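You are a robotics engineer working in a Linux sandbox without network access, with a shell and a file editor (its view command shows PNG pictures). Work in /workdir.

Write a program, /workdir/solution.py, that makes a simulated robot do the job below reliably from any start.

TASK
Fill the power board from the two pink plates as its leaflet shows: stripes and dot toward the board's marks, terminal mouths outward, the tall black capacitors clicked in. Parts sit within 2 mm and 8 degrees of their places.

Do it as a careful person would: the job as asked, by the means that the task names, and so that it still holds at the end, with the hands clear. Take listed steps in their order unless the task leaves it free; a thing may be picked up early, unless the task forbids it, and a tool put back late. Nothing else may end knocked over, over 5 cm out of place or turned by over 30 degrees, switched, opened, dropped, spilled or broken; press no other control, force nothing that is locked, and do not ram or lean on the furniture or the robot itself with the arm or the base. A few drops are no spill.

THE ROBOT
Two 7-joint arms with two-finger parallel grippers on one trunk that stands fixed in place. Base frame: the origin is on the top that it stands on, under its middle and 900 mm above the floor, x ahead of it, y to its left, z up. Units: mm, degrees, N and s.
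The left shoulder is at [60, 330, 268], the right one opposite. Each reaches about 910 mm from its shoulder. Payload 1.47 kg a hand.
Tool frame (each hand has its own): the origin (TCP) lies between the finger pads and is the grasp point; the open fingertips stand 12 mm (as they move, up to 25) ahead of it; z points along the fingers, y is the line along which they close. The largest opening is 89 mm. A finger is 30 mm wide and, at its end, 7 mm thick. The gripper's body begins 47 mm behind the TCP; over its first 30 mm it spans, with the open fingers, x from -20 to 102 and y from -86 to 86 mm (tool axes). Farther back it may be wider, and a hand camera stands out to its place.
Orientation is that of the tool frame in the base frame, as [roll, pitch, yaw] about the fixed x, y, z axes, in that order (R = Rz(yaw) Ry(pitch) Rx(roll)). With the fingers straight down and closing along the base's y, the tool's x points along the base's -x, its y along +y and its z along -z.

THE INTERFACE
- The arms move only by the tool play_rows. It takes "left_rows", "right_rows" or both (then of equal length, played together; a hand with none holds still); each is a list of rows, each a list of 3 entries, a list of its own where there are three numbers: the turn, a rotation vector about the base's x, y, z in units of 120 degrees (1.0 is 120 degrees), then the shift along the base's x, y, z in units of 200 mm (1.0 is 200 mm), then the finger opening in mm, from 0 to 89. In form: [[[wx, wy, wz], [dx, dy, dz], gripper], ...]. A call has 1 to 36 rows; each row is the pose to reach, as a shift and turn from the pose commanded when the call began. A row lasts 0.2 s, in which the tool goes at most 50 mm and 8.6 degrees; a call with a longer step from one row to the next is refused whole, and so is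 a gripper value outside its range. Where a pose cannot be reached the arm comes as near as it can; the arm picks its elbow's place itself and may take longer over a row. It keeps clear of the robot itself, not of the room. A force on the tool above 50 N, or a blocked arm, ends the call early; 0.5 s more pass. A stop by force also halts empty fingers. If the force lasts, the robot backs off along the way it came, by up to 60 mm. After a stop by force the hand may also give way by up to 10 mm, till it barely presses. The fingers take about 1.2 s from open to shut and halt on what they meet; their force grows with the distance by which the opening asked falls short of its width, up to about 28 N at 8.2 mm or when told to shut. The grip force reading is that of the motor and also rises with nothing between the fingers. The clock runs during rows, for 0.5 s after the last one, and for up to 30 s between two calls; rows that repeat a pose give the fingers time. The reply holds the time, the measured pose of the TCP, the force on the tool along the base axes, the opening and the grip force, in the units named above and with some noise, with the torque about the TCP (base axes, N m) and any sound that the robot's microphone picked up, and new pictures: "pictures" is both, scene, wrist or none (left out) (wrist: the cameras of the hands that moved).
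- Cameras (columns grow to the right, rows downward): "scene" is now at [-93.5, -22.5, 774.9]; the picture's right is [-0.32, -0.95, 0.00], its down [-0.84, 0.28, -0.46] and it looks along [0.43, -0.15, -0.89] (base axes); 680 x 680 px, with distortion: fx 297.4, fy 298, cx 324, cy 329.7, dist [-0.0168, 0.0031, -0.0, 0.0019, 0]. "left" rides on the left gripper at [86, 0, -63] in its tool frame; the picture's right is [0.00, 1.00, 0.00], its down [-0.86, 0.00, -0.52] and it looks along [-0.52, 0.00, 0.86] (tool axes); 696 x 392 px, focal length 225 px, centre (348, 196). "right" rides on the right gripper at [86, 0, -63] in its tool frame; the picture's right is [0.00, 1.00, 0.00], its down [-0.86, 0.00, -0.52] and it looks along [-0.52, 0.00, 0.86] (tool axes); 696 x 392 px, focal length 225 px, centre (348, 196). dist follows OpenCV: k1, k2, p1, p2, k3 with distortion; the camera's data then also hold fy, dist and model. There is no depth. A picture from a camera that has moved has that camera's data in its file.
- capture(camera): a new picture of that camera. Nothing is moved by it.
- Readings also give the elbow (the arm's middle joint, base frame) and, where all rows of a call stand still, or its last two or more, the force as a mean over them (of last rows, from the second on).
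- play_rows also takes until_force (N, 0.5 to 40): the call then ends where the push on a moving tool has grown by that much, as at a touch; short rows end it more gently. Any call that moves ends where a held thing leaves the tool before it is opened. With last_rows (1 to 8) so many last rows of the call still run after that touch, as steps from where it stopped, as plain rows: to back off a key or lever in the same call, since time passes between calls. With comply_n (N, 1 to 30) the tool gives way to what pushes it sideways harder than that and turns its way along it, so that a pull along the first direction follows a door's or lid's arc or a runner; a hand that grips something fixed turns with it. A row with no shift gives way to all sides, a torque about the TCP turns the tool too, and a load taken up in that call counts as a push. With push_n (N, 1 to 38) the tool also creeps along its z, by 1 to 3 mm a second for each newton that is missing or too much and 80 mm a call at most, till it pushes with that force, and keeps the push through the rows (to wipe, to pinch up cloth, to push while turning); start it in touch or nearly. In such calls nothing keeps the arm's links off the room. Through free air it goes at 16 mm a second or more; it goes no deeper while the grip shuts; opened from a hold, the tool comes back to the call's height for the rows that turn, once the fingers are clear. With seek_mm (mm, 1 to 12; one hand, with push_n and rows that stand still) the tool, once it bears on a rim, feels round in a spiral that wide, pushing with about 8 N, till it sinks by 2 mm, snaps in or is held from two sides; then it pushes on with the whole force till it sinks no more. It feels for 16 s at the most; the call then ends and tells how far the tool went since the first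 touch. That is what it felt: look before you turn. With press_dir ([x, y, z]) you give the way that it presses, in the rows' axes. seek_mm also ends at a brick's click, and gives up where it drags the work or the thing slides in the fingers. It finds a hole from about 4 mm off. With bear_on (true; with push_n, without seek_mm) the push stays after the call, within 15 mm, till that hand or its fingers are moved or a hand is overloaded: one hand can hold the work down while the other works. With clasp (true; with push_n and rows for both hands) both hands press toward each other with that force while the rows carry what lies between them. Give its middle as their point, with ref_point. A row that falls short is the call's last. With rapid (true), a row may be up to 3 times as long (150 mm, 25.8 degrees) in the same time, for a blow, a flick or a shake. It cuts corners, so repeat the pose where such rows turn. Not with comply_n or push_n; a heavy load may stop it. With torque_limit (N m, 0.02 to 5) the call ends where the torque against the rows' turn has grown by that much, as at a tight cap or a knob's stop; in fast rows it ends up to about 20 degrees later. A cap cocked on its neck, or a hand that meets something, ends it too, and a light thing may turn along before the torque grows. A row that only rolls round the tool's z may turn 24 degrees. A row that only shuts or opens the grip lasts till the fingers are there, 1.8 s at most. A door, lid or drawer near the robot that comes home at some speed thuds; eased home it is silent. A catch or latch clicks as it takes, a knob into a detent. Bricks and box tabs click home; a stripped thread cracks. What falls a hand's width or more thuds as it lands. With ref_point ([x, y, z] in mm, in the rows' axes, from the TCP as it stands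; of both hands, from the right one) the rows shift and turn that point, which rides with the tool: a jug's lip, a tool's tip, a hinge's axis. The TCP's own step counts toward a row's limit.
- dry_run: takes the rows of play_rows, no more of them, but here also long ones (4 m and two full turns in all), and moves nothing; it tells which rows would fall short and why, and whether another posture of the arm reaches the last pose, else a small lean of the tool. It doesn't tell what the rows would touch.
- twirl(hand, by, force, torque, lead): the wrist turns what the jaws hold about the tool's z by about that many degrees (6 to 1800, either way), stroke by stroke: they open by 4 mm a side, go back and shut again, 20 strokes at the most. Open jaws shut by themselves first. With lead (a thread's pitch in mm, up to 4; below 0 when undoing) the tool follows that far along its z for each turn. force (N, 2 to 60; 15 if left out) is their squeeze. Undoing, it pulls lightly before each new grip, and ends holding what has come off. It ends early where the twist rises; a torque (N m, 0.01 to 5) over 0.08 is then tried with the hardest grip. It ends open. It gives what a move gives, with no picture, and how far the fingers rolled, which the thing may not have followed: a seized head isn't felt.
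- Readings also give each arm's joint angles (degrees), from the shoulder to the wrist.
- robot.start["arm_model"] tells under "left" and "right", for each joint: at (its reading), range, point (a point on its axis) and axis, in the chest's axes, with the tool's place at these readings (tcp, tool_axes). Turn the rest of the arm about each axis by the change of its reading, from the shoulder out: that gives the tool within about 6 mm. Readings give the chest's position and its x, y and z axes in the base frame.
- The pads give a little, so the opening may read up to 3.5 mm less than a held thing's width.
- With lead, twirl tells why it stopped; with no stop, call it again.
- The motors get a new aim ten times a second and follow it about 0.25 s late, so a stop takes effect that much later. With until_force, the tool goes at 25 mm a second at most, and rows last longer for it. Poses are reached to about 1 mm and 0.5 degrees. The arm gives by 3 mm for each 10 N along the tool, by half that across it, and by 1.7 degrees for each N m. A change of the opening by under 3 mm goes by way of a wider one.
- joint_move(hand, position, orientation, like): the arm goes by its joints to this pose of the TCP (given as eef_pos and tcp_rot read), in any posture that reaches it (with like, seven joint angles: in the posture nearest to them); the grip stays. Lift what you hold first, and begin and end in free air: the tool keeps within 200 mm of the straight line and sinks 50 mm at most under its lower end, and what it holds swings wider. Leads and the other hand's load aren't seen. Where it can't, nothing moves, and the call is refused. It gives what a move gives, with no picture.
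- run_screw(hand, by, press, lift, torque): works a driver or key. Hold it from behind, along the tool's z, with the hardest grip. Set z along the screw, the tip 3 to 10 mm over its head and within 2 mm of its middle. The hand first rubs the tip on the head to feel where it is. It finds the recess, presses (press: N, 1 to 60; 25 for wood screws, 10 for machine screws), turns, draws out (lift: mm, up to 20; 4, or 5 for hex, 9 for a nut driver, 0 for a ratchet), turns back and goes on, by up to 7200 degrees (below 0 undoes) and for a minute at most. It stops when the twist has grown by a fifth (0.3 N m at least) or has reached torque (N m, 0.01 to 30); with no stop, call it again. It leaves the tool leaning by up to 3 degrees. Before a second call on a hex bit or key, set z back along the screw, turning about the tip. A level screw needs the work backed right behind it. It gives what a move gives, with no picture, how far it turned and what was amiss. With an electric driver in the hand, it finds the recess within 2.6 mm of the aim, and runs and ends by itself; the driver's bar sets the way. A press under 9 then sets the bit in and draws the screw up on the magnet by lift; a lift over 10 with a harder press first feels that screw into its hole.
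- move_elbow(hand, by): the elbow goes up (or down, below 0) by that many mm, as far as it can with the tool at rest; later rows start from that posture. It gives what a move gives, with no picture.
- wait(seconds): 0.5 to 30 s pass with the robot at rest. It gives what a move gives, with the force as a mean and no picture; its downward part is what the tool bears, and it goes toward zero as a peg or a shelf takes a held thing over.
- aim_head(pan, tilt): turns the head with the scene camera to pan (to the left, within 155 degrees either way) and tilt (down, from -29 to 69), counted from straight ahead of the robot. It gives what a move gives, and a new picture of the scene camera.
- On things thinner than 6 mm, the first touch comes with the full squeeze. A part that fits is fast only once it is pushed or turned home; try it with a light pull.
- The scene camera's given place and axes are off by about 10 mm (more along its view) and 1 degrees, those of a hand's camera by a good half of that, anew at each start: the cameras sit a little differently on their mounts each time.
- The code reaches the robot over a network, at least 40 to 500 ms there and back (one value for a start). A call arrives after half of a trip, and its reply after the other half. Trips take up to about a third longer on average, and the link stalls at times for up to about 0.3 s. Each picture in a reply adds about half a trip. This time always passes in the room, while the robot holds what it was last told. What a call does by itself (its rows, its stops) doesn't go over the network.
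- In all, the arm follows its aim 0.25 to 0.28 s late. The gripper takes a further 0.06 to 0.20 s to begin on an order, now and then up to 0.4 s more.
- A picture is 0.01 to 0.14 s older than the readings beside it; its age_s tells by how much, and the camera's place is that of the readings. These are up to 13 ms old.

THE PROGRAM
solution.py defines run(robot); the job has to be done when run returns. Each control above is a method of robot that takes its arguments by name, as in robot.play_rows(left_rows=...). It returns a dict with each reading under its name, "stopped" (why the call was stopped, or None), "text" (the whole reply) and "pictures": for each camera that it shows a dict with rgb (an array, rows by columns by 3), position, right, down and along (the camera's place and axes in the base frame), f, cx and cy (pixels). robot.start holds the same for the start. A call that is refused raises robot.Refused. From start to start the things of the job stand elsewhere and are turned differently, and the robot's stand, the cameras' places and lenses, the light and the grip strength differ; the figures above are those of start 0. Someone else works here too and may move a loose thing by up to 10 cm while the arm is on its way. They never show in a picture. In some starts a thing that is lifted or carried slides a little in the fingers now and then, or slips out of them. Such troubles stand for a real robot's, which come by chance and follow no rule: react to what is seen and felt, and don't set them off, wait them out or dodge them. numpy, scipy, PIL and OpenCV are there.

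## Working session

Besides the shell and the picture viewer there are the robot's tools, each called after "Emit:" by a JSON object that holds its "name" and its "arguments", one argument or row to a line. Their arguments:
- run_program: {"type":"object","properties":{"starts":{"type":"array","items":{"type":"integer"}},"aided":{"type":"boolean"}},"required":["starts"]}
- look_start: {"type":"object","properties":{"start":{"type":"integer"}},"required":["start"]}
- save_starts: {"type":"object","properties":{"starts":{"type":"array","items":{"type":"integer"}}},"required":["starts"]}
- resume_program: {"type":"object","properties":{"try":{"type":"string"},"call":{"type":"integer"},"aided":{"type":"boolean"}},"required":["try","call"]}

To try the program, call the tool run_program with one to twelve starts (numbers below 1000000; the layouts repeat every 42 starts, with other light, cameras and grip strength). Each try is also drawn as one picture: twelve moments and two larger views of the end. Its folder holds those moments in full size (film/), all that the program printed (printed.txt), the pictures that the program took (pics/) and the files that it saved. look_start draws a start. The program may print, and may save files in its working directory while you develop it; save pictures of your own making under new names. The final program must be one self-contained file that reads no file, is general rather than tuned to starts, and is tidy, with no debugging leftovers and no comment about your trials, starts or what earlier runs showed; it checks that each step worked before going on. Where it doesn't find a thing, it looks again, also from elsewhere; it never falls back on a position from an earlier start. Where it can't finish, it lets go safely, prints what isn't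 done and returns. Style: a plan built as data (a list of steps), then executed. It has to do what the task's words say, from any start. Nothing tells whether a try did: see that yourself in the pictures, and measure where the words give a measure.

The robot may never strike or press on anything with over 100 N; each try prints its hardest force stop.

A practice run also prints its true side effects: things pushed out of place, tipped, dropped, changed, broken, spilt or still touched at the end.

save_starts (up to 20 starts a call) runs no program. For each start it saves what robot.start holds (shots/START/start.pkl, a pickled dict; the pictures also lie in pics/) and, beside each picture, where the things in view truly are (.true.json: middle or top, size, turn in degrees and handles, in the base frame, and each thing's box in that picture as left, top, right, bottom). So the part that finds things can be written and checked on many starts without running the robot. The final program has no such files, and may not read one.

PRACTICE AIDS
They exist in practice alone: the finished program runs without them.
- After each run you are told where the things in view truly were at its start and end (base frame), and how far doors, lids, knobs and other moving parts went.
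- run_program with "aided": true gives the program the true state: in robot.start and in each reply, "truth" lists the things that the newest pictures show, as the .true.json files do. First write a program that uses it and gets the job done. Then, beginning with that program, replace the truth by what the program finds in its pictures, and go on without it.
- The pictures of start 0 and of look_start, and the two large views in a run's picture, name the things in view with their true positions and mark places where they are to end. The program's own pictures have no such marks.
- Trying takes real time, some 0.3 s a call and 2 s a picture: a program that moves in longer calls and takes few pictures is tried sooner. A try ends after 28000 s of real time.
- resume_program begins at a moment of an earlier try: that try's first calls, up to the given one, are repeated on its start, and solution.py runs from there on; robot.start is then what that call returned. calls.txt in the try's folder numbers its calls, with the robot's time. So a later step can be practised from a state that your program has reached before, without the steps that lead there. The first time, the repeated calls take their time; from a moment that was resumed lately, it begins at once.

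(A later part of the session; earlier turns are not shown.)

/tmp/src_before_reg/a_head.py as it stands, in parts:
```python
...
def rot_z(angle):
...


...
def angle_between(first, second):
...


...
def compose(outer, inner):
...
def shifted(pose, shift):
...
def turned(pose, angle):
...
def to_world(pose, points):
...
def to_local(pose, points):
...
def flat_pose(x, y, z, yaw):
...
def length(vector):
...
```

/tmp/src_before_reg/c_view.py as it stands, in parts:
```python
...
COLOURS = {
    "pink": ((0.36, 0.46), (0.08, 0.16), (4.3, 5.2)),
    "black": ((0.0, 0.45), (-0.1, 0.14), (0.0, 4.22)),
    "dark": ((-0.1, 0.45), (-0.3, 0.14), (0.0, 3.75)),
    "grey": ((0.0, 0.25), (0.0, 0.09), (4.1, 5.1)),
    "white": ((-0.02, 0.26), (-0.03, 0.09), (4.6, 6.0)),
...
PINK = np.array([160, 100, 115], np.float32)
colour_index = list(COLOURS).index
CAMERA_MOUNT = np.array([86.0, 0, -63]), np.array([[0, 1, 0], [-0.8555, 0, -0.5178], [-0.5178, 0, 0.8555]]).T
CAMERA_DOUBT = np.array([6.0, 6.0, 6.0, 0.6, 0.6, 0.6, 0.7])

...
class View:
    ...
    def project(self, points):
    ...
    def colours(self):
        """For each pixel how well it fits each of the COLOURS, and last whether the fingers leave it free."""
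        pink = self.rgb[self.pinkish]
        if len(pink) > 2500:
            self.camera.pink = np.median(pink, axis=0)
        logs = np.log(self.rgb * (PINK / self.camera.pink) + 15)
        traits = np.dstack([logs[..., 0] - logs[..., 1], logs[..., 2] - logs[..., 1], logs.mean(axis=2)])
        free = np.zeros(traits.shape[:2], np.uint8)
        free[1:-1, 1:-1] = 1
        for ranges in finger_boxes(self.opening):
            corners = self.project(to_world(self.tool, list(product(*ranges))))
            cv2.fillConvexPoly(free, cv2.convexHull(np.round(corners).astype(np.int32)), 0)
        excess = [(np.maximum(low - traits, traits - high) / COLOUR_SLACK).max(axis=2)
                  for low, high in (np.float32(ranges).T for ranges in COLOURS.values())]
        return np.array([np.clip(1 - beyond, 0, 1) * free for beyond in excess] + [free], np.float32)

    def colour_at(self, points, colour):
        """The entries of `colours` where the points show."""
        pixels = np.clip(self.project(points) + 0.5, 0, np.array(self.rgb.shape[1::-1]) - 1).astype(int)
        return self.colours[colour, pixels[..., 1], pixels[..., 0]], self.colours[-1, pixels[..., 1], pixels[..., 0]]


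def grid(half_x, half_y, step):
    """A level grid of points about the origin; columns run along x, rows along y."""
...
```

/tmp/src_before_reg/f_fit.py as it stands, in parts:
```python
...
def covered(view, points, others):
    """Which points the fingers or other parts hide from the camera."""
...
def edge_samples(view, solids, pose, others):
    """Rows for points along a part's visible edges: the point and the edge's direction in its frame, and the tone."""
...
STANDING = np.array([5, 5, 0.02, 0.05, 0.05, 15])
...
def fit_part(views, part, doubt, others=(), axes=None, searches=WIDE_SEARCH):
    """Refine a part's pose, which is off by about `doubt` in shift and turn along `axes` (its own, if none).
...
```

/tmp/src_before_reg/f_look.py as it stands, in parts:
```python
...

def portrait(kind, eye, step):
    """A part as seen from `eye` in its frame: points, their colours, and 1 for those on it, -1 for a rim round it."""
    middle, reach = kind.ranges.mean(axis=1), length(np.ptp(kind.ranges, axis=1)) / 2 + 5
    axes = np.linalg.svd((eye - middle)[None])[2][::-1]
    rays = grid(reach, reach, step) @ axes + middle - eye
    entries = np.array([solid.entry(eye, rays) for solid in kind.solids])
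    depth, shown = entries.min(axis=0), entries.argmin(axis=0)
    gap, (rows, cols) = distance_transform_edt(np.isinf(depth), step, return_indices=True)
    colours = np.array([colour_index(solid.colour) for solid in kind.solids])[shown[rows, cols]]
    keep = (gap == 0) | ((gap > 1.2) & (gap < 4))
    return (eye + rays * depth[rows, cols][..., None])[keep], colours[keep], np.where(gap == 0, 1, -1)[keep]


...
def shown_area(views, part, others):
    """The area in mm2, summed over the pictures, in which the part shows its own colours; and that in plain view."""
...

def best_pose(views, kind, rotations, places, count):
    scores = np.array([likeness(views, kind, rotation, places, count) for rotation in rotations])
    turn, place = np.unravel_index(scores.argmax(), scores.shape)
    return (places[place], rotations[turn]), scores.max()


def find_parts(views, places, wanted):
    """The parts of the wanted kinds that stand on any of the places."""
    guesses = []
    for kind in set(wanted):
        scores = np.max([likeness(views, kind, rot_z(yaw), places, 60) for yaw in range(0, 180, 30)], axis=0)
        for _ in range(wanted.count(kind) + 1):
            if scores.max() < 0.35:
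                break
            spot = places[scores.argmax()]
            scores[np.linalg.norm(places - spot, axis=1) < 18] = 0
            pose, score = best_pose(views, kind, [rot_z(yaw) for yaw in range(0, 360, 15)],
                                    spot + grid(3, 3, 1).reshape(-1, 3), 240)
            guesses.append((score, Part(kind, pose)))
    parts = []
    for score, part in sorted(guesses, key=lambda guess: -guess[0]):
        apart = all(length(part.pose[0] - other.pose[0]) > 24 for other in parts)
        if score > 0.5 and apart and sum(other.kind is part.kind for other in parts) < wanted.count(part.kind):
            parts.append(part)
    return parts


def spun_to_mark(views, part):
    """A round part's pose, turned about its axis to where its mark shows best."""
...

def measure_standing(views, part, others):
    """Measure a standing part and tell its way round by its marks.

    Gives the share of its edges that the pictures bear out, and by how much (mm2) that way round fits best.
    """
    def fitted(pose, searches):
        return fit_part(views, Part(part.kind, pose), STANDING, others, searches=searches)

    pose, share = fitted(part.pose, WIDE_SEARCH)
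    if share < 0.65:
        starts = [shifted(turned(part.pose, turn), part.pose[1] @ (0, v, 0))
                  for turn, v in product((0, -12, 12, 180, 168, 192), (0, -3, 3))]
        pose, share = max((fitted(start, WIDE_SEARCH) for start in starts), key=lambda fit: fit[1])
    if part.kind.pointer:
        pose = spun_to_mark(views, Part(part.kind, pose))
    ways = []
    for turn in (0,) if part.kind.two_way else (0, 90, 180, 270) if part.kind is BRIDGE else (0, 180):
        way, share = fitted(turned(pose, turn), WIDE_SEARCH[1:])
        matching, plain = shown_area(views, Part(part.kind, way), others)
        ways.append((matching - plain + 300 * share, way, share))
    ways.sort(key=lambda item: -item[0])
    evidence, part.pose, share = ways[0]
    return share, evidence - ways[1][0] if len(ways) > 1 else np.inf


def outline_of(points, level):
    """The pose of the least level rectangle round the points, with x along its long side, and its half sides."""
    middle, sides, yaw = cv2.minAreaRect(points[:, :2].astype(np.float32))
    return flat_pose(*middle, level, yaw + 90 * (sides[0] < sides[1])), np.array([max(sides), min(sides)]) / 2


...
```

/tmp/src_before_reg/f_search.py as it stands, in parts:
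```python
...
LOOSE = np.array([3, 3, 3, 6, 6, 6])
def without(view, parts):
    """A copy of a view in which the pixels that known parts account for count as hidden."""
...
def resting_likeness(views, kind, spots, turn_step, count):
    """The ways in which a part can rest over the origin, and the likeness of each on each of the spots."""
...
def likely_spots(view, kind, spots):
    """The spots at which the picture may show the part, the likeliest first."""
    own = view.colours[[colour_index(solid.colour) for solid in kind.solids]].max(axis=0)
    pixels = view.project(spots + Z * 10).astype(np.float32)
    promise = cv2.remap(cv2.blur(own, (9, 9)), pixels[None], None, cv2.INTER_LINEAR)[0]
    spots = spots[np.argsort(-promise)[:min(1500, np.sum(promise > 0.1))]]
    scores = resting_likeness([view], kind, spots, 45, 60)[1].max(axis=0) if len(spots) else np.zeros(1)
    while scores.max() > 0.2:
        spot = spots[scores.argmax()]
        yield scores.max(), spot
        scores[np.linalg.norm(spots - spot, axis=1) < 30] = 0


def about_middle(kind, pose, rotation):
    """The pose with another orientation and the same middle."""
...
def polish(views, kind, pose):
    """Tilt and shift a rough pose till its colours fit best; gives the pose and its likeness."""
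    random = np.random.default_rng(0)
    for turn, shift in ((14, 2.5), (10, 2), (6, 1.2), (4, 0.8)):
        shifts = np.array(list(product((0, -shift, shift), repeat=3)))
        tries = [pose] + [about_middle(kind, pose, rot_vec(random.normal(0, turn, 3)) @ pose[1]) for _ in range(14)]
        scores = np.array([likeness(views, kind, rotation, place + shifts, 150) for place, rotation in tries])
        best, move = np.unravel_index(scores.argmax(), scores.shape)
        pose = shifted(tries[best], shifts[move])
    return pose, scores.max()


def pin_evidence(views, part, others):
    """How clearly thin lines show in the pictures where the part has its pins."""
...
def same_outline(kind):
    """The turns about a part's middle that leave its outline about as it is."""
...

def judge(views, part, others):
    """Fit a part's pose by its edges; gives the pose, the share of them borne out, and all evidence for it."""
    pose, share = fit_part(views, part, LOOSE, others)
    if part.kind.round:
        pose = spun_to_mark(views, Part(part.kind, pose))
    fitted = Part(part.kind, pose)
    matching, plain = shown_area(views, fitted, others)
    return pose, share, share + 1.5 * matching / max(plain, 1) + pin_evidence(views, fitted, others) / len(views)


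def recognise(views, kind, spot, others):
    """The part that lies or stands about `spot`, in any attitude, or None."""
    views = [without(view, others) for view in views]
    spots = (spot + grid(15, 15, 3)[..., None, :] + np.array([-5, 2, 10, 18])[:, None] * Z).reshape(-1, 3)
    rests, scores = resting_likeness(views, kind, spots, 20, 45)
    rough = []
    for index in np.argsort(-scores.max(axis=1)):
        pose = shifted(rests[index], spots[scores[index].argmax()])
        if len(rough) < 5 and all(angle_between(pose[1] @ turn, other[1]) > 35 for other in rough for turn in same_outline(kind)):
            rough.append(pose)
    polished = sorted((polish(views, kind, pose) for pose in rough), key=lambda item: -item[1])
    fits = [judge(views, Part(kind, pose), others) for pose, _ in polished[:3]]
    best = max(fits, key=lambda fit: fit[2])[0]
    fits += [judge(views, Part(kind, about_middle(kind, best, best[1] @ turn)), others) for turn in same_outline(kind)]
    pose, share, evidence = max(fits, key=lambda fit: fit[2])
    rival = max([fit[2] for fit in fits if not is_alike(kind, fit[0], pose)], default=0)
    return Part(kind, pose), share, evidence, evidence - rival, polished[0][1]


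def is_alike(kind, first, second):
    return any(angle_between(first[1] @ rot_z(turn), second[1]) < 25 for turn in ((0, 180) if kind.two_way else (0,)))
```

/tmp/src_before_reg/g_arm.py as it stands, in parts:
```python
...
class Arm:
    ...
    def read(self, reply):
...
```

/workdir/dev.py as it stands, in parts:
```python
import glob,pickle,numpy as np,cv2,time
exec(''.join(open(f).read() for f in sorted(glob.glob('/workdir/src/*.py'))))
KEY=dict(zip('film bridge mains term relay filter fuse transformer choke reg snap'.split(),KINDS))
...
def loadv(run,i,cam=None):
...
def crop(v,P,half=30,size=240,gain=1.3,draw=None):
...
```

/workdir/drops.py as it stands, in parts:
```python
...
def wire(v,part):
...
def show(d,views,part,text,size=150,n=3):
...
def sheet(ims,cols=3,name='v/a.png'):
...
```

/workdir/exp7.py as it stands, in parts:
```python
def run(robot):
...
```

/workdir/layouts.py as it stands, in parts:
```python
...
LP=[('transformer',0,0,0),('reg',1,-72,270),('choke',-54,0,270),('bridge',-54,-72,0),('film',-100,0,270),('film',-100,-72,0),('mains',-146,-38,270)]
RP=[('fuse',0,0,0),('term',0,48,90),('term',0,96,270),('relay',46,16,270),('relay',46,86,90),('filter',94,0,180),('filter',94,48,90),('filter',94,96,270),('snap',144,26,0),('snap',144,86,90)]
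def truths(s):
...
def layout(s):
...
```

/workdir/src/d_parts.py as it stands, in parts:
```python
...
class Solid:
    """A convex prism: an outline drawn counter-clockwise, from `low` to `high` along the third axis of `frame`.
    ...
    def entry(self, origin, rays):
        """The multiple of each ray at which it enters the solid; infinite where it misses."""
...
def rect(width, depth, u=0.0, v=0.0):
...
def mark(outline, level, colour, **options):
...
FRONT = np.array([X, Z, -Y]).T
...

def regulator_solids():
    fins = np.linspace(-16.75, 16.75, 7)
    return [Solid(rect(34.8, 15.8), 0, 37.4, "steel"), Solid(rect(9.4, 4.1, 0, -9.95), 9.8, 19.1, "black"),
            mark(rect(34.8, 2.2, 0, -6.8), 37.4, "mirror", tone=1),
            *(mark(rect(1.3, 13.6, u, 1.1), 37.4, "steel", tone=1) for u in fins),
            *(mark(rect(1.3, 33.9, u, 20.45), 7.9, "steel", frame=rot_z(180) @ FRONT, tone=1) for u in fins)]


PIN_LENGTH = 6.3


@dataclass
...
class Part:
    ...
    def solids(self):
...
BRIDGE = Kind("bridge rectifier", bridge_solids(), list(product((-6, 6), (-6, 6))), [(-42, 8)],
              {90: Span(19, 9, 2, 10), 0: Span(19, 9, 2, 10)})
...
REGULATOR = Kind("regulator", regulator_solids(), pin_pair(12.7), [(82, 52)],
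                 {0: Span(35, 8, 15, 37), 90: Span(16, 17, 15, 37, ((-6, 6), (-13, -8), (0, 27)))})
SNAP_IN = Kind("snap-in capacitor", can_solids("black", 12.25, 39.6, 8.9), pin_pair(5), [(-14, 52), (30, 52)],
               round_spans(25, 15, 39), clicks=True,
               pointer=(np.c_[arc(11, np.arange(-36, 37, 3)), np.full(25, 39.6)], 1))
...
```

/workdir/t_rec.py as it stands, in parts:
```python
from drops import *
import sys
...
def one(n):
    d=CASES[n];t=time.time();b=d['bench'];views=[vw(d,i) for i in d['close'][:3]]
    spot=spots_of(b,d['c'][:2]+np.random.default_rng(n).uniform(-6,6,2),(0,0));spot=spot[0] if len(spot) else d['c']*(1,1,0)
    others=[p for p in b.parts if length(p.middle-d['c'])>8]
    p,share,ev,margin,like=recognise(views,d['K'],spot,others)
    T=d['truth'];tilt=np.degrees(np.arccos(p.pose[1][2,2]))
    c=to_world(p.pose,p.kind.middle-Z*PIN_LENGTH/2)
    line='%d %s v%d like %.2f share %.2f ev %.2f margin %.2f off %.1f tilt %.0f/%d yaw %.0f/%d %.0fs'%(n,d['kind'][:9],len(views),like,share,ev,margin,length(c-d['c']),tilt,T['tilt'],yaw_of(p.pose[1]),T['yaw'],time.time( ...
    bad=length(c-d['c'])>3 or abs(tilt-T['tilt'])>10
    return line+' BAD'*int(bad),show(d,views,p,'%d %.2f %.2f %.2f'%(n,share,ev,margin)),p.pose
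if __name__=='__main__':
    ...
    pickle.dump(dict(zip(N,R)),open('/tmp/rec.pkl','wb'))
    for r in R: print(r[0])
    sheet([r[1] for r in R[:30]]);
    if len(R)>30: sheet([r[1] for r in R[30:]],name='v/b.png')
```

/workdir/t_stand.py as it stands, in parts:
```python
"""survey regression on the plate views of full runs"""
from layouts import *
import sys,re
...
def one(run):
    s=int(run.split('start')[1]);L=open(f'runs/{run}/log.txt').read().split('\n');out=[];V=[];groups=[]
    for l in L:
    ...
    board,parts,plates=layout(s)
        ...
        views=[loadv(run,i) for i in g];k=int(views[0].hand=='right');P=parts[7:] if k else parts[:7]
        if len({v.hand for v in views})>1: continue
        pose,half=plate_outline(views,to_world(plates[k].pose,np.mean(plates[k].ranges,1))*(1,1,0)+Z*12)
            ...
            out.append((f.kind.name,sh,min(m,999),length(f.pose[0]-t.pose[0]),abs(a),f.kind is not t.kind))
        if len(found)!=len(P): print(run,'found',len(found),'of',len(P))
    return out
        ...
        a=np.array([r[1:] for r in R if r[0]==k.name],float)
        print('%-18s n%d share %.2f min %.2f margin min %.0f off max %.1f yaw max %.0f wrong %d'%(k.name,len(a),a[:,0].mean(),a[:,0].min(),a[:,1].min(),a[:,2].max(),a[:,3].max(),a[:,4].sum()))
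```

```bash
cd /workdir; export OMP_NUM_THREADS=1 OPENBLAS_NUM_THREADS=1; sed -i "s/        print('%-18s n/        if len(a): print('%-18s n/" t_stand.py; sed -i "s#glob.glob('/workdir/src/\*.py')#glob.glob(__import__('os').environ.get('SRC','/workdir/src')+'/*.py')#" dev.py; SRC=/tmp/src_before_reg python t_stand.py 015 016 2>&1 | grep -E "found|regul|relay|film|choke"; echo; python t_stand.py 015 016 2>&1 | tail -14
```

```text
film capacitor     n16 share 0.94 min 0.75 margin min 999 off max 1.3 yaw max 2 wrong 0
output relay       n20 share 0.91 min 0.72 margin min 106 off max 4.9 yaw max 179 wrong 0
ring choke         n8 share 0.85 min 0.70 margin min 999 off max 1.1 yaw max 1 wrong 0
regulator          n8 share 0.81 min 0.67 margin min 13 off max 1.6 yaw max 0 wrong 0

film capacitor     n16 share 0.94 min 0.75 margin min 999 off max 1.3 yaw max 2 wrong 0
bridge rectifier   n8 share 0.89 min 0.78 margin min 147 off max 1.1 yaw max 1 wrong 0
mains terminal     n8 share 0.92 min 0.74 margin min 122 off max 1.4 yaw max 1 wrong 0
output terminal    n20 share 0.94 min 0.81 margin min 120 off max 1.2 yaw max 2 wrong 0
output relay       n20 share 0.91 min 0.72 margin min 108 off max 4.9 yaw max 179 wrong 0
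filter capacitor   n30 share 0.89 min 0.68 margin min 161 off max 1.5 yaw max 7 wrong 0
fuse holder        n10 share 0.86 min 0.78 margin min 999 off max 0.8 yaw max 5 wrong 0
transformer        n8 share 0.80 min 0.67 margin min 967 off max 0.9 yaw max 1 wrong 0
ring choke         n8 share 0.85 min 0.70 margin min 999 off max 1.1 yaw max 1 wrong 0
regulator          n8 share 0.73 min 0.56 margin min 13 off max 1.1 yaw max 180 wrong 0
snap-in capacitor  n20 share 0.84 min 0.67 margin min 575 off max 3.8 yaw max 2 wrong 0
```

```bash
cd /workdir; export OMP_NUM_THREADS=1 OPENBLAS_NUM_THREADS=1; python - <<'E'
s=open('t_stand.py').read()
s=s.replace("        if len(found)!=len(P)","""            if out[-1][3]>2 or out[-1][4]>10 or m<60:
                print(run,g,out[-1]);cv2.imwrite('/tmp/st_%s_%d.png'%(run,len(out)),show(None,views,f,run[-3:]+' %.2f %.0f'%(sh,m),220))
        if len(found)!=len(P)""").replace("from layouts import *","from drops import *")
open('t_stand.py','w').write(s)
E
rm -f /tmp/st_*; python t_stand.py 015 016 2>&1 | grep start; python - <<'E'
from drops import *
sheet([cv2.imread(f) for f in sorted(glob.glob('/tmp/st_*'))],2)
E
```

```text
(no output)
```

View /workdir/v/a.png

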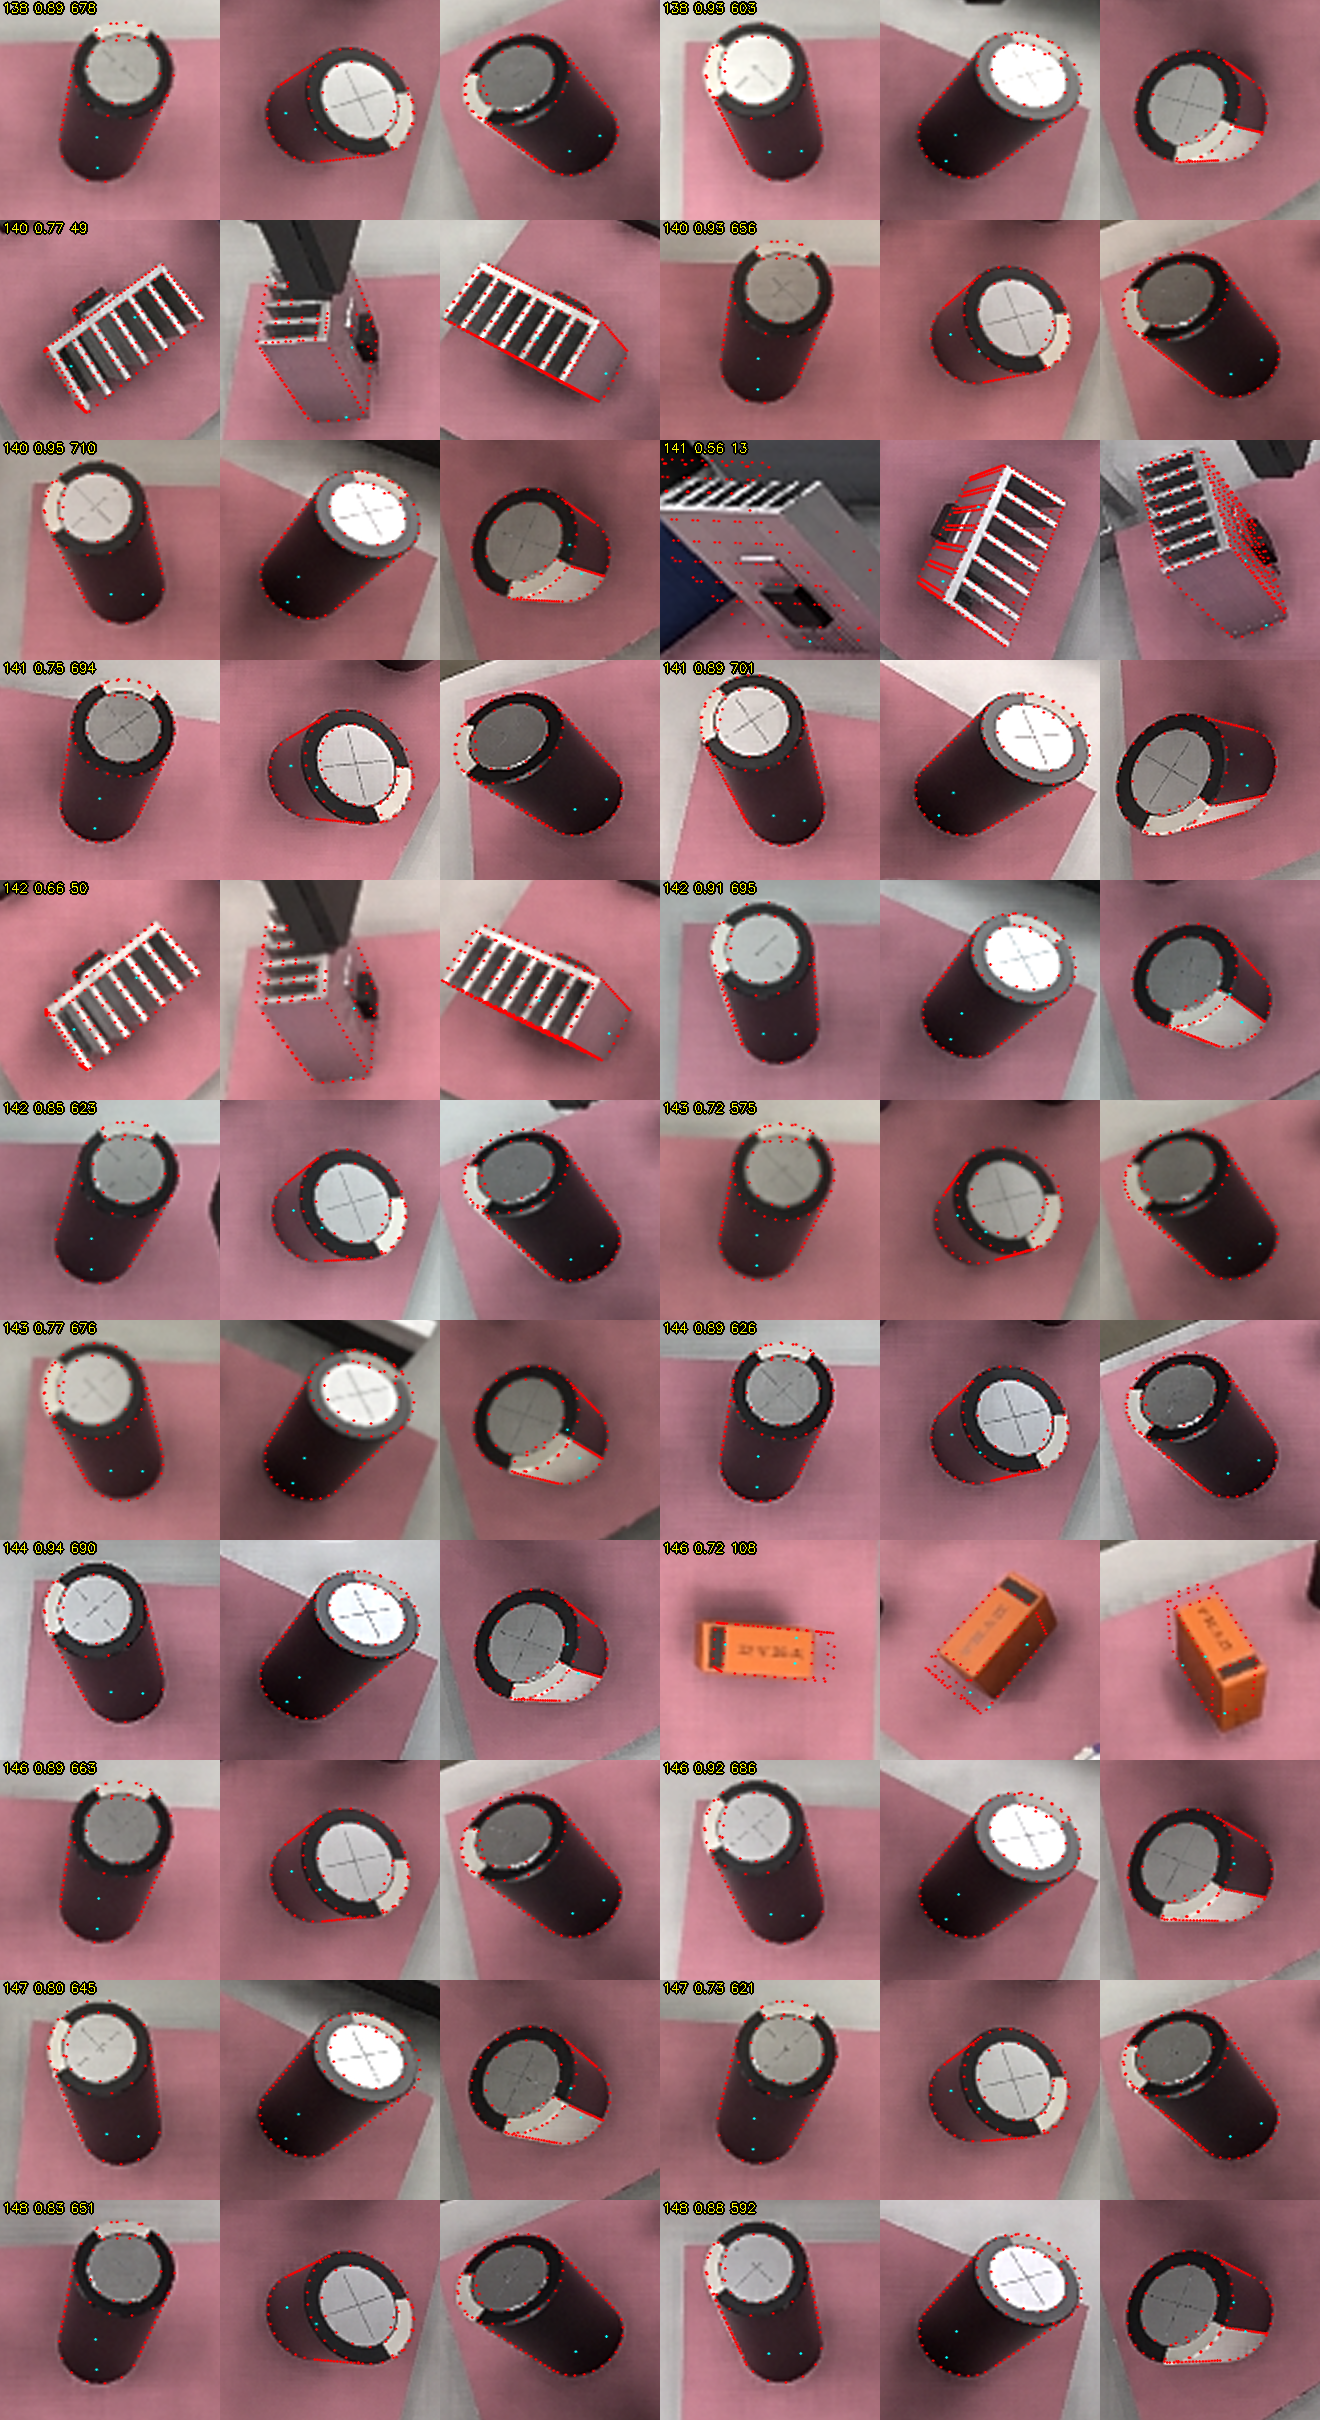

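```bash
cd /workdir; export OMP_NUM_THREADS=1 OPENBLAS_NUM_THREADS=1; python - <<'E'
s=open('src/d_parts.py').read()
a=s.index('def regulator_solids');b=s.index('PIN_LENGTH =')
s=s[:a]+'''def regulator_solids():
    fins, back = np.linspace(-16.75, 16.75, 7), rot_z(180) @ FRONT
    return [Solid(rect(34.8, 15.8), 0, 37.3, "mirror"), Solid(rect(9.4, 4.1, 0, -9.95), 9.8, 19.1, "black"),
            mark(rect(33, 13.6, 0, 1.1), 37.3, "steel", crisp=False),
            mark(rect(33, 33.8, 0, 20.4), 7.9, "steel", frame=back, crisp=False),
            mark(rect(34.8, 2.2, 0, -6.8), 37.4, "mirror", tone=1),
            *(mark(rect(1.3, 13.6, u, 1.1), 37.4, "steel", tone=1) for u in fins),
            *(mark(rect(1.3, 33.8, u, 20.4), 7.95, "steel", frame=back, tone=1) for u in fins)]


'''+s[b:]
open('src/d_parts.py','w').write(s)
s=open('src/f_look.py').read()
a=s.index('def measure_standing');b=s.index('def outline_of')
s=s[:a]+'''def measure_standing(views, part, others):
    """Measure a standing part and tell its way round by its marks.

    Gives the share of its edges that the pictures bear out, and by how much (mm2) that way round fits best.
    """
    def best_fit(starts):
        fits = [fit_part(views, Part(part.kind, start), STANDING, others) for start in starts]
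        return max(fits, key=lambda fit: fit[1])

    pose, share = best_fit([part.pose])
    if share < 0.65:
        pose, share = best_fit(compose(part.pose, flat_pose(0, v, 0, turn))
                               for turn, v in product((0, -12, 12, 180, 168, 192), (0, -3, 3)))
    if part.kind.round:
        pose = spun_to_mark(views, Part(part.kind, pose))
    ways = []
    for turn in (0,) if part.kind.two_way else (0, 90, 180, 270) if part.kind is BRIDGE else (0, 180):
        way, share = best_fit(compose(pose, flat_pose(u, 0, 0, turn)) for u in (0, -4.5, 4.5))
        matching, plain = shown_area(views, Part(part.kind, way), others)
        ways.append((matching - plain + 300 * share, way, share))
    ways.sort(key=lambda item: -item[0])
    evidence, part.pose, share = ways[0]
    return share, evidence - ways[1][0] if len(ways) > 1 else np.inf


'''+s[b:]
open('src/f_look.py','w').write(s)
s=open('layouts.py').read().replace("('snap',144,26,0),('snap',144,86,90)","('snap',142,26,0),('snap',142,86,90)");open('layouts.py','w').write(s)
s=open('t_stand.py').read().replace("out[-1][3]>2 or","out[-1][3]>2.6 or").replace("print(run,g,out[-1])","print(run,g,out[-1],flush=True)");open('t_stand.py','w').write(s)
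E
rm -f /tmp/st_*; time python t_stand.py 015 016 2>&1 | cut -c1-200
```

```text
015_start140 [6, 7, 8] ('snap-in capacitor', np.float64(0.9301075268817204), np.float64(655.595257701144), 4.244544164885534, 0.7484463311837715, False)
015_start140 [6, 7, 8] ('snap-in capacitor', np.float64(0.9497307001795332), np.float64(687.6905425853005), 3.98537830130843, 1.4509005278843574, False)
015_start138 [6, 7, 8] ('snap-in capacitor', np.float64(0.8913043478260869), np.float64(680.674995754076), 3.9931888902483252, 0.17101110738846614, False)
015_start138 [6, 7, 8] ('snap-in capacitor', np.float64(0.9275862068965517), np.float64(592.681839680665), 3.7190648838688745, 1.0857193221424382, False)
016_start141 [7, 8, 9] ('snap-in capacitor', np.float64(0.7549167927382754), np.float64(692.6190807902326), 3.136798616129772, 0.28091284660274596, False)
016_start141 [7, 8, 9] ('snap-in capacitor', np.float64(0.8932926829268293), np.float64(679.3340069717133), 2.792718598605976, 0.4344186703900732, False)
016_start142 [6, 7, 8] ('snap-in capacitor', np.float64(0.9070146818923328), np.float64(624.422529376217), 4.055650557747896, 0.29847159847670923, False)
016_start142 [6, 7, 8] ('snap-in capacitor', np.float64(0.8424908424908425), np.float64(618.0211440934543), 3.7525293417643018, 1.022754788288637, False)
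016_start141 [14, 15, 16] ('regulator', np.float64(0.5536529680365296), np.float64(49.66065188764702), 0.41566595614695967, 179.9789299641456, False)
016_start143 [6, 7, 8] ('snap-in capacitor', np.float64(0.7200622083981337), np.float64(576.6243733084241), 3.1489518491843973, 1.0509322019473757, False)
016_start143 [6, 7, 8] ('snap-in capacitor', np.float64(0.7701149425287356), np.float64(674.0836716287233), 3.3280399278736192, 1.182961462153429, False)
016_start143 [6, 7, 8] ('regulator', np.float64(0.08495320374370051), np.float64(110.29010873779225), 34.567072607148894, 136.02114034834878, True)
016_start144 [6, 7, 8] ('snap-in capacitor', np.float64(0.8929133858267716), np.float64(620.3151543619629), 3.272155131942094, 0.013705142880752419, False)
016_start144 [6, 7, 8] ('snap-in capacitor', np.float64(0.9371633752244165), np.float64(660.6189952381276), 3.167318072467551, 0.14769674412087852, False)
016_start143 found 11 of 10
016_start145 [6, 7, 8] ('snap-in capacitor', np.float64(0.7459165154264973), np.float64(583.3280299927478), 2.7454361696737664, 1.6497460798034922, False)
016_start146 [6, 7, 8] ('snap-in capacitor', np.float64(0.8893129770992366), np.float64(638.6702551774683), 4.001489274950314, 0.8324931154970727, False)
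016_start146 [6, 7, 8] ('snap-in capacitor', np.float64(0.9160714285714285), np.float64(679.1655583457341), 3.915114755158438, 0.9811264297566709, False)
016_start147 [6, 7, 8] ('snap-in capacitor', np.float64(0.7996422182468694), np.float64(635.3793266258358), 3.410203583927967, 0.5643784022621503, False)
016_start147 [6, 7, 8] ('snap-in capacitor', np.float64(0.7282608695652174), np.float64(579.6702774711277), 3.6411122783232326, 0.5070972447566078, False)
016_start148 [6, 7, 8] ('snap-in capacitor', np.float64(0.8307692307692308), np.float64(639.7653843916725), 3.0006289139939284, 0.3248206738886097, False)
016_start148 [6, 7, 8] ('snap-in capacitor', np.float64(0.8792517006802721), np.float64(586.9701258366665), 2.7247348335372754, 0.5987178420360806, False)
film capacitor     n16 share 0.94 min 0.76 margin min 999 off max 1.3 yaw max 2 wrong 0
bridge rectifier   n8 share 0.89 min 0.78 margin min 159 off max 1.1 yaw max 1 wrong 0
mains terminal     n8 share 0.92 min 0.75 margin min 122 off max 1.4 yaw max 2 wrong 0
output terminal    n20 share 0.94 min 0.80 margin min 118 off max 1.2 yaw max 1 wrong 0
output relay       n20 share 0.92 min 0.78 margin min 106 off max 1.3 yaw max 1 wrong 0
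filter capacitor   n30 share 0.89 min 0.68 margin min 144 off max 1.5 yaw max 7 wrong 0
fuse holder        n10 share 0.87 min 0.79 margin min 999 off max 0.8 yaw max 3 wrong 0
transformer        n8 share 0.80 min 0.69 margin min 969 off max 0.9 yaw max 1 wrong 0
ring choke         n8 share 0.87 min 0.76 margin min 999 off max 1.0 yaw max 1 wrong 0
regulator          n9 share 0.66 min 0.08 margin min 50 off max 34.6 yaw max 180 wrong 1
snap-in capacitor  n20 share 0.84 min 0.67 margin min 577 off max 4.2 yaw max 2 wrong 0
real	1m53.326s
user	3m31.605s
sys	0m0.814s
```

```bash
cd /workdir; export OMP_NUM_THREADS=1 OPENBLAS_NUM_THREADS=1; sed -i "s/('snap',142,26,0),('snap',142,86,90)/('snap',144.5,24,0),('snap',144.5,84,90)/" layouts.py; python - <<'E'
from drops import *
ims=[]
for run,s,g in (('016_start141',141,(14,15,16)),):
    views=[loadv(run,i) for i in g];board,parts,plates=layout(s);p=parts[1];others=[q for q in parts if q is not p]
    for t in (0,180):
        pose,sh=fit_part(views,Part(REGULATOR,turned(p.pose,t)),STANDING,others);q=Part(REGULATOR,pose)
        print(t,sh,pose[0]-p.pose[0],[(np.round(shown_area([v],q,others)),len(edge_samples(v,q.solids,pose,others)),round(fit_part([v],q,STANDING,others)[1],2)) for v in views])
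        ims.append(np.hstack([crop(v,q.middle,45,330,1.3,wire(v,q)) for v in views]))
    print([ (v.pose[0],v.project(p.middle)) for v in views])
sheet(ims,1)
E
```

```text
0 0.7644276253547777 [-0.22 -0.37 -0.  ] [(array([1011., 1339.], dtype=float32), 174, np.float64(0.54)), (array([860., 968.], dtype=float32), 502, np.float64(0.87)), (array([ 967., 1079.], dtype=float32), 381, np.float64(0.83))]
180 0.5547945205479452 [-0.24 -0.33 -0.  ] [(array([1161., 1359.], dtype=float32), 308, np.float64(0.49)), (array([847., 958.], dtype=float32), 817, np.float64(0.56)), (array([ 934., 1062.], dtype=float32), 627, np.float64(0.64))]
[(array([ 193.11, -239.99,  146.65]), array([617.22, 337.18])), (array([387.62,   2.79, 172.12]), array([275.89,  75.09])), (array([395.11, 142.72, 172.24]), array([462.87, 221.49]))]
```

View /workdir/v/a.png

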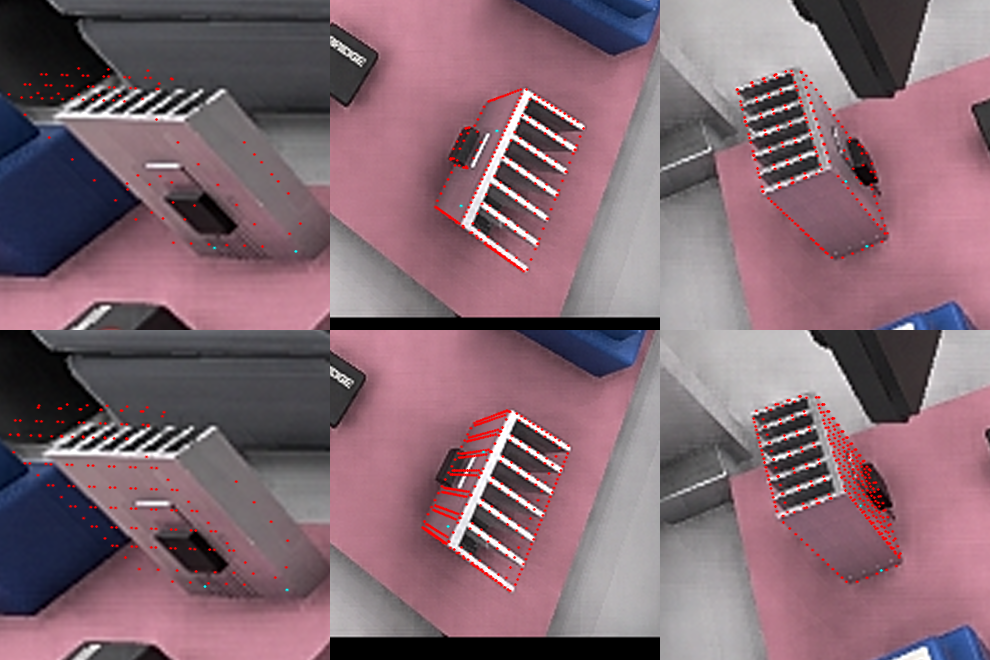

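```bash
cd /workdir; export OMP_NUM_THREADS=1 OPENBLAS_NUM_THREADS=1; python - <<'E'
s=open('src/c_view.py').read()
s=s.replace('''"""For each pixel how well it fits each of the COLOURS, and last whether the fingers leave it free."""''','''"""For each pixel how well it fits each of the COLOURS, if it is at an EDGE, and if it is FREE of the fingers."""''')
s=s.replace('''        return np.array([np.clip(1 - beyond, 0, 1) * free for beyond in excess] + [free], np.float32)''','''        contrast = cv2.morphologyEx(cv2.blur(logs, (2, 2)), cv2.MORPH_GRADIENT, np.ones((3, 3))).max(axis=2)
        layers = [1 - beyond for beyond in excess] + [contrast / 0.1 - 0.6, 1]
        return np.array([np.clip(layer, 0, 1) * free for layer in layers], np.float32)''')
s=s.replace("self.colours[-1, pixels","self.colours[FREE, pixels")
s=s.replace("colour_index = list(COLOURS).index\n","colour_index = list(COLOURS).index\nEDGE, FREE = -2, -1\n")
open('src/c_view.py','w').write(s)
s=open('src/f_look.py').read()
a=s.index('def portrait');b=s.index('def best_pose')
s=s[:a]+'''BODY, RIM, OUTLINE = range(3)
ZONES = np.tile([BODY, BODY, RIM, OUTLINE], 80)


def portrait(kind, eye, step):
    """A part as seen from `eye` in its frame: points, their colours, and their zones: body, outline or a rim round it."""
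    reach = length(np.ptp(kind.ranges, axis=1)) / 2 + 5
    axes = np.linalg.svd((eye - kind.middle)[None])[2][::-1]
    rays = grid(reach, reach, step) @ axes + kind.middle - eye
    entries = np.array([solid.entry(eye, rays) for solid in kind.solids])
    depth, shown = entries.min(axis=0), entries.argmin(axis=0)
    gap, (rows, cols) = distance_transform_edt(np.isinf(depth), step, return_indices=True)
    zones = np.select([gap == 0, gap <= 1.2], [BODY, OUTLINE], RIM)
    colours = np.array([colour_index(solid.colour) for solid in kind.solids])[shown[rows, cols]]
    colours[zones == OUTLINE] = EDGE
    return (eye + rays * depth[rows, cols][..., None])[gap < 4], colours[gap < 4], zones[gap < 4]


@lru_cache(maxsize=None)
def sketch(kind, direction):
    """The points and colours of a portrait, cut down to random ones in the order of ZONES."""
    points, colours, zones = portrait(kind, np.array(direction) / length(direction) * 170 + Z * 15, 1.0)
    chosen, random = np.zeros(len(ZONES), int), np.random.default_rng(0)
    for zone in (BODY, RIM, OUTLINE):
        chosen[ZONES == zone] = np.resize(random.permutation(np.flatnonzero(zones == zone)), np.sum(ZONES == zone))
    return points[chosen], colours[chosen]


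def likeness(views, kind, rotation, places, count):
    """For each place, how much the pictures look as if the part were there, up to 1."""
    total, seen = np.zeros((2, len(places), 3))
    zones = np.eye(3, dtype=np.float32)[ZONES[:count]]
    for view in views:
        toward = (view.pose[0] - places) @ rotation - Z * 15
        directions = np.round(3 * toward / np.linalg.norm(toward, axis=1, keepdims=True))
        _, firsts, groups = np.unique(directions @ (1, 8, 64), return_index=True, return_inverse=True)
        for group, first in enumerate(firsts):
            points, colours = (array[:count] for array in sketch(kind, tuple(directions[first])))
            fits, free = view.colour_at(places[groups == group, None] + points @ rotation.T, colours)
            total[groups == group] += fits @ zones
            seen[groups == group] += free @ zones
    weights = (0.35, -0.15, 0.65) if kind.solids[0].colour in ("grey", "mirror") else (0.75, -0.5, 0.25)
    return (total / np.maximum(seen, 0.4 * len(views) * zones.sum(axis=0))) @ weights


def shown_area(views, part, others):
    """The area in mm2, summed over the pictures, in which the part shows its own colours; and that in plain view."""
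    matching = plain = 0.0
    for view in views:
        points, colours, zones = portrait(part.kind, to_local(part.pose, view.pose[0]), 0.5)
        points, colours = to_world(part.pose, points[zones == BODY]), colours[zones == BODY]
        fits, free = view.colour_at(points, colours)
        free = free * ~covered(view, points, others)
        matching, plain = matching + fits @ free / 4, plain + free.sum() / 4
    return matching, plain


def evidence_for(views, part, share, others):
    """How much the pictures speak for a part's pose, by its colours and by the share of its edges that they bear out."""
    matching, plain = shown_area(views, part, others)
    edges = sum(len(edge_samples(view, part.solids, part.pose, others)) for view in views)
    return 0.7 * (matching - plain / 2) + 1.5 * (share - 0.5) * edges


'''+s[b:]
s=s.replace("rot_z(yaw), places, 60)","rot_z(yaw), places, 72)").replace("reshape(-1, 3), 240)","reshape(-1, 3), 320)")
s=s.replace('''        matching, plain = shown_area(views, Part(part.kind, way), others)
        ways.append((matching - plain + 300 * share, way, share))''','''        ways.append((evidence_for(views, Part(part.kind, way), share, others), way, share))''').replace("and by how much (mm2) that way round fits best","and by how much evidence that way round fits best")
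open('src/f_look.py','w').write(s)
s=open('src/f_search.py').read()
s=s.replace("spots, 45, 60)","spots, 45, 72)").replace("place + shifts, 150)","place + shifts, 200)").replace("spots, 20, 45)","spots, 20, 60)")
a=s.index('def judge');b=s.index('def is_alike')
s=s[:a]+'''def judge(views, kind, pose, others):
    """Fit a pose by the part's edges; gives the evidence for it, the pose, and the share of the edges borne out."""
    pose, share = fit_part(views, Part(kind, pose), LOOSE, others, searches=(6, 4, 2.5, 1.5, 1.5))
    part = Part(kind, spun_to_mark(views, Part(kind, pose)) if kind.round else pose)
    return evidence_for(views, part, share, others) + 200 * pin_evidence(views, part, others), part.pose, share


def recognise(views, kind, spot, others):
    """The part that lies or stands about `spot`, in any attitude, or None."""
    views = [without(view, others) for view in views]
    spots = (spot + grid(15, 15, 3)[..., None, :] + np.array([-5, 2, 10, 18])[:, None] * Z).reshape(-1, 3)
    rests, scores = resting_likeness(views, kind, spots, 20, 60)
    rough, turns = [], same_outline(kind)
    for index in np.argsort(-scores.max(axis=1)):
        pose = shifted(rests[index], spots[scores[index].argmax()])
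        if len(rough) < 6 and all(length(pose[0] - other[0]) > 45 or angle_between(pose[1], other[1]) > 35 for other in rough):
            rough.append(pose)
    fits = [judge(views, kind, polish(views, kind, pose)[0], others) for pose in rough]
    for _ in range(2):
        best = max(fits, key=lambda fit: fit[0])[1]
        fits += [judge(views, kind, about_middle(kind, best, best[1] @ turn), others) for turn in turns]
    evidence, pose, share = max(fits, key=lambda fit: fit[0])
    rival = max([fit[0] for fit in fits if not is_alike(kind, fit[1], pose)], default=0)
    return Part(kind, pose), share, evidence / len(views), evidence - rival, likeness(views, kind, pose[1], pose[0][None], 320)[0]


'''+s[b:]
open('src/f_search.py','w').write(s)
s=open('t_rec.py').read().replace("ev %.2f margin %.2f","ev %.0f margin %.0f").replace("'%d %.2f %.2f %.2f'","'%d %.2f %.0f %.0f'").replace("for r in R: print(r[0])","""for r in R:
        if 'BAD' in r[0] or float(r[0].split('margin')[1].split()[0])<60 or 'regul' in r[0] or len(R)<20: print(r[0])
    print('min like/share/ev of good',np.min([[float(r[0].split(k)[1].split()[0]) for k in ('like','share',' ev')] for r in R if 'BAD' not in r[0]],0))""")
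s=s[:s.index("    sheet([r[1] for r in R[:30]])")]+"    sheet([r[1] for r in R if 'BAD' in r[0] or len(R)<20][:18])\n"
open('t_rec.py','w').write(s)
s=open('t_stand.py').read().replace("if len({v.hand for v in views})>1: continue","views=[v for v in views if np.allclose(v.camera.error,views[-1].camera.error)]\n        if len({v.hand for v in views})>1: continue").replace("print(run,g,out[-1],flush=True)","print(run,g,out[-1][0],np.array(out[-1][1:],float),flush=True)").replace("out[-1][3]>2.6 or out[-1][4]>10 or m<60","sh>0.45 and (out[-1][3]>2.6+2*(f.kind is SNAP_IN) or out[-1][4]>10 or m<60)")
open('t_stand.py','w').write(s)
E
timeout 570 python t_rec.py
```

```text
1 bridge re v3 like 0.66 share 0.59 ev 62 margin 2 off 5.4 tilt 81/0 yaw 158/-131 5s BAD
4 regulator v3 like 0.89 share 0.56 ev 384 margin 384 off 0.8 tilt 90/90 yaw 137/72 14s
7 mains ter v2 like 0.78 share 0.97 ev 284 margin 20 off 0.9 tilt 90/90 yaw -32/-33 4s
9 output te v3 like 0.75 share 0.93 ev 220 margin 23 off 0.2 tilt 89/90 yaw -0/0 7s
17 bridge re v3 like 0.86 share 0.82 ev 323 margin 1 off 1.2 tilt 178/180 yaw 137/-43 5s
25 regulator v2 like 0.81 share 0.91 ev 640 margin 204 off 0.5 tilt 0/0 yaw -93/-92 10s
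26 bridge re v3 like 0.85 share 0.83 ev 268 margin 13 off 0.6 tilt 89/90 yaw 11/43 5s
28 output te v3 like 0.88 share 0.90 ev 224 margin 49 off 0.9 tilt 90/90 yaw 74/153 8s
29 output re v3 like 0.87 share 0.74 ev 342 margin 46 off 0.4 tilt 89/90 yaw -108/-106 5s
36 regulator v3 like 0.72 share 0.81 ev 538 margin 249 off 1.0 tilt 90/90 yaw 6/6 14s
38 mains ter v3 like 0.95 share 0.88 ev 315 margin 59 off 0.6 tilt 179/180 yaw 85/85 5s
44 regulator v3 like 0.84 share 0.86 ev 768 margin 425 off 0.2 tilt 105/104 yaw 88/88 9s
50 regulator v3 like 0.67 share 0.87 ev 532 margin 327 off 0.9 tilt 0/0 yaw -79/-79 10s
54 mains ter v3 like 0.96 share 0.80 ev 291 margin 45 off 0.5 tilt 179/180 yaw 145/145 6s
56 output te v3 like 0.89 share 0.92 ev 231 margin 37 off 1.0 tilt 89/90 yaw 119/75 6s
60 ring chok v2 like 0.81 share 0.77 ev 258 margin 489 off 7.8 tilt 91/98 yaw -3/-2 4s BAD
61 regulator v3 like 0.80 share 0.67 ev 525 margin 518 off 0.5 tilt 0/0 yaw -101/-101 13s
64 mains ter v3 like 0.87 share 0.91 ev 312 margin 46 off 0.8 tilt 91/90 yaw 35/-145 6s
65 output te v3 like 0.76 share 0.90 ev 217 margin 29 off 0.9 tilt 89/90 yaw -106/163 6s
66 output re v3 like 0.04 share 0.35 ev -218 margin 35 off 36.2 tilt 25/90 yaw 178/-37 5s BAD
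69 regulator v3 like 0.81 share 0.57 ev 182 margin 96 off 6.3 tilt 107/90 yaw -178/-1 18s BAD
min like/share/ev of good [  0.56   0.56 138.  ]
```

```bash
cd /workdir; export OMP_NUM_THREADS=1 OPENBLAS_NUM_THREADS=1; python t_stand.py 015 016 2>&1 | cut -c1-200
```

```text
015_start138 [6, 7, 8] snap-in capacitor [  0.89 517.03   5.7    0.16   0.  ]
015_start140 [6, 7, 8] snap-in capacitor [  0.93 510.34   5.56   0.74   0.  ]
015_start138 [6, 7, 8] snap-in capacitor [  0.93 470.77   5.83   1.09   0.  ]
015_start140 [6, 7, 8] snap-in capacitor [  0.95 525.18   5.57   1.45   0.  ]
016_start141 [7, 8, 9] snap-in capacitor [  0.76 522.1    4.68   0.25   0.  ]
016_start142 [6, 7, 8] snap-in capacitor [  0.9  530.35   5.3    0.3    0.  ]
016_start142 [6, 7, 8] snap-in capacitor [  0.84 491.65   5.     1.02   0.  ]
016_start146 [6, 7, 8] snap-in capacitor [  0.89 501.22   5.04   0.82   0.  ]
016_start146 [6, 7, 8] snap-in capacitor [  0.92 510.75   5.22   0.98   0.  ]
016_start147 [6, 7, 8] snap-in capacitor [  0.8  480.65   4.62   0.57   0.  ]
016_start147 [6, 7, 8] snap-in capacitor [  0.73 427.16   4.6    0.5    0.  ]
film capacitor     n16 share 0.94 min 0.76 margin min 999 off max 1.3 yaw max 2 wrong 0
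bridge rectifier   n8 share 0.89 min 0.78 margin min 104 off max 1.2 yaw max 1 wrong 0
mains terminal     n8 share 0.92 min 0.74 margin min 85 off max 1.4 yaw max 2 wrong 0
output terminal    n20 share 0.94 min 0.80 margin min 123 off max 1.2 yaw max 1 wrong 0
output relay       n20 share 0.92 min 0.77 margin min 73 off max 1.3 yaw max 1 wrong 0
filter capacitor   n30 share 0.89 min 0.68 margin min 91 off max 1.5 yaw max 7 wrong 0
fuse holder        n10 share 0.87 min 0.79 margin min 999 off max 0.8 yaw max 6 wrong 0
transformer        n8 share 0.80 min 0.68 margin min 793 off max 0.9 yaw max 1 wrong 0
ring choke         n8 share 0.87 min 0.76 margin min 999 off max 1.0 yaw max 1 wrong 0
regulator          n8 share 0.77 min 0.66 margin min 192 off max 1.1 yaw max 1 wrong 0
snap-in capacitor  n20 share 0.84 min 0.66 margin min 427 off max 5.8 yaw max 2 wrong 0
```

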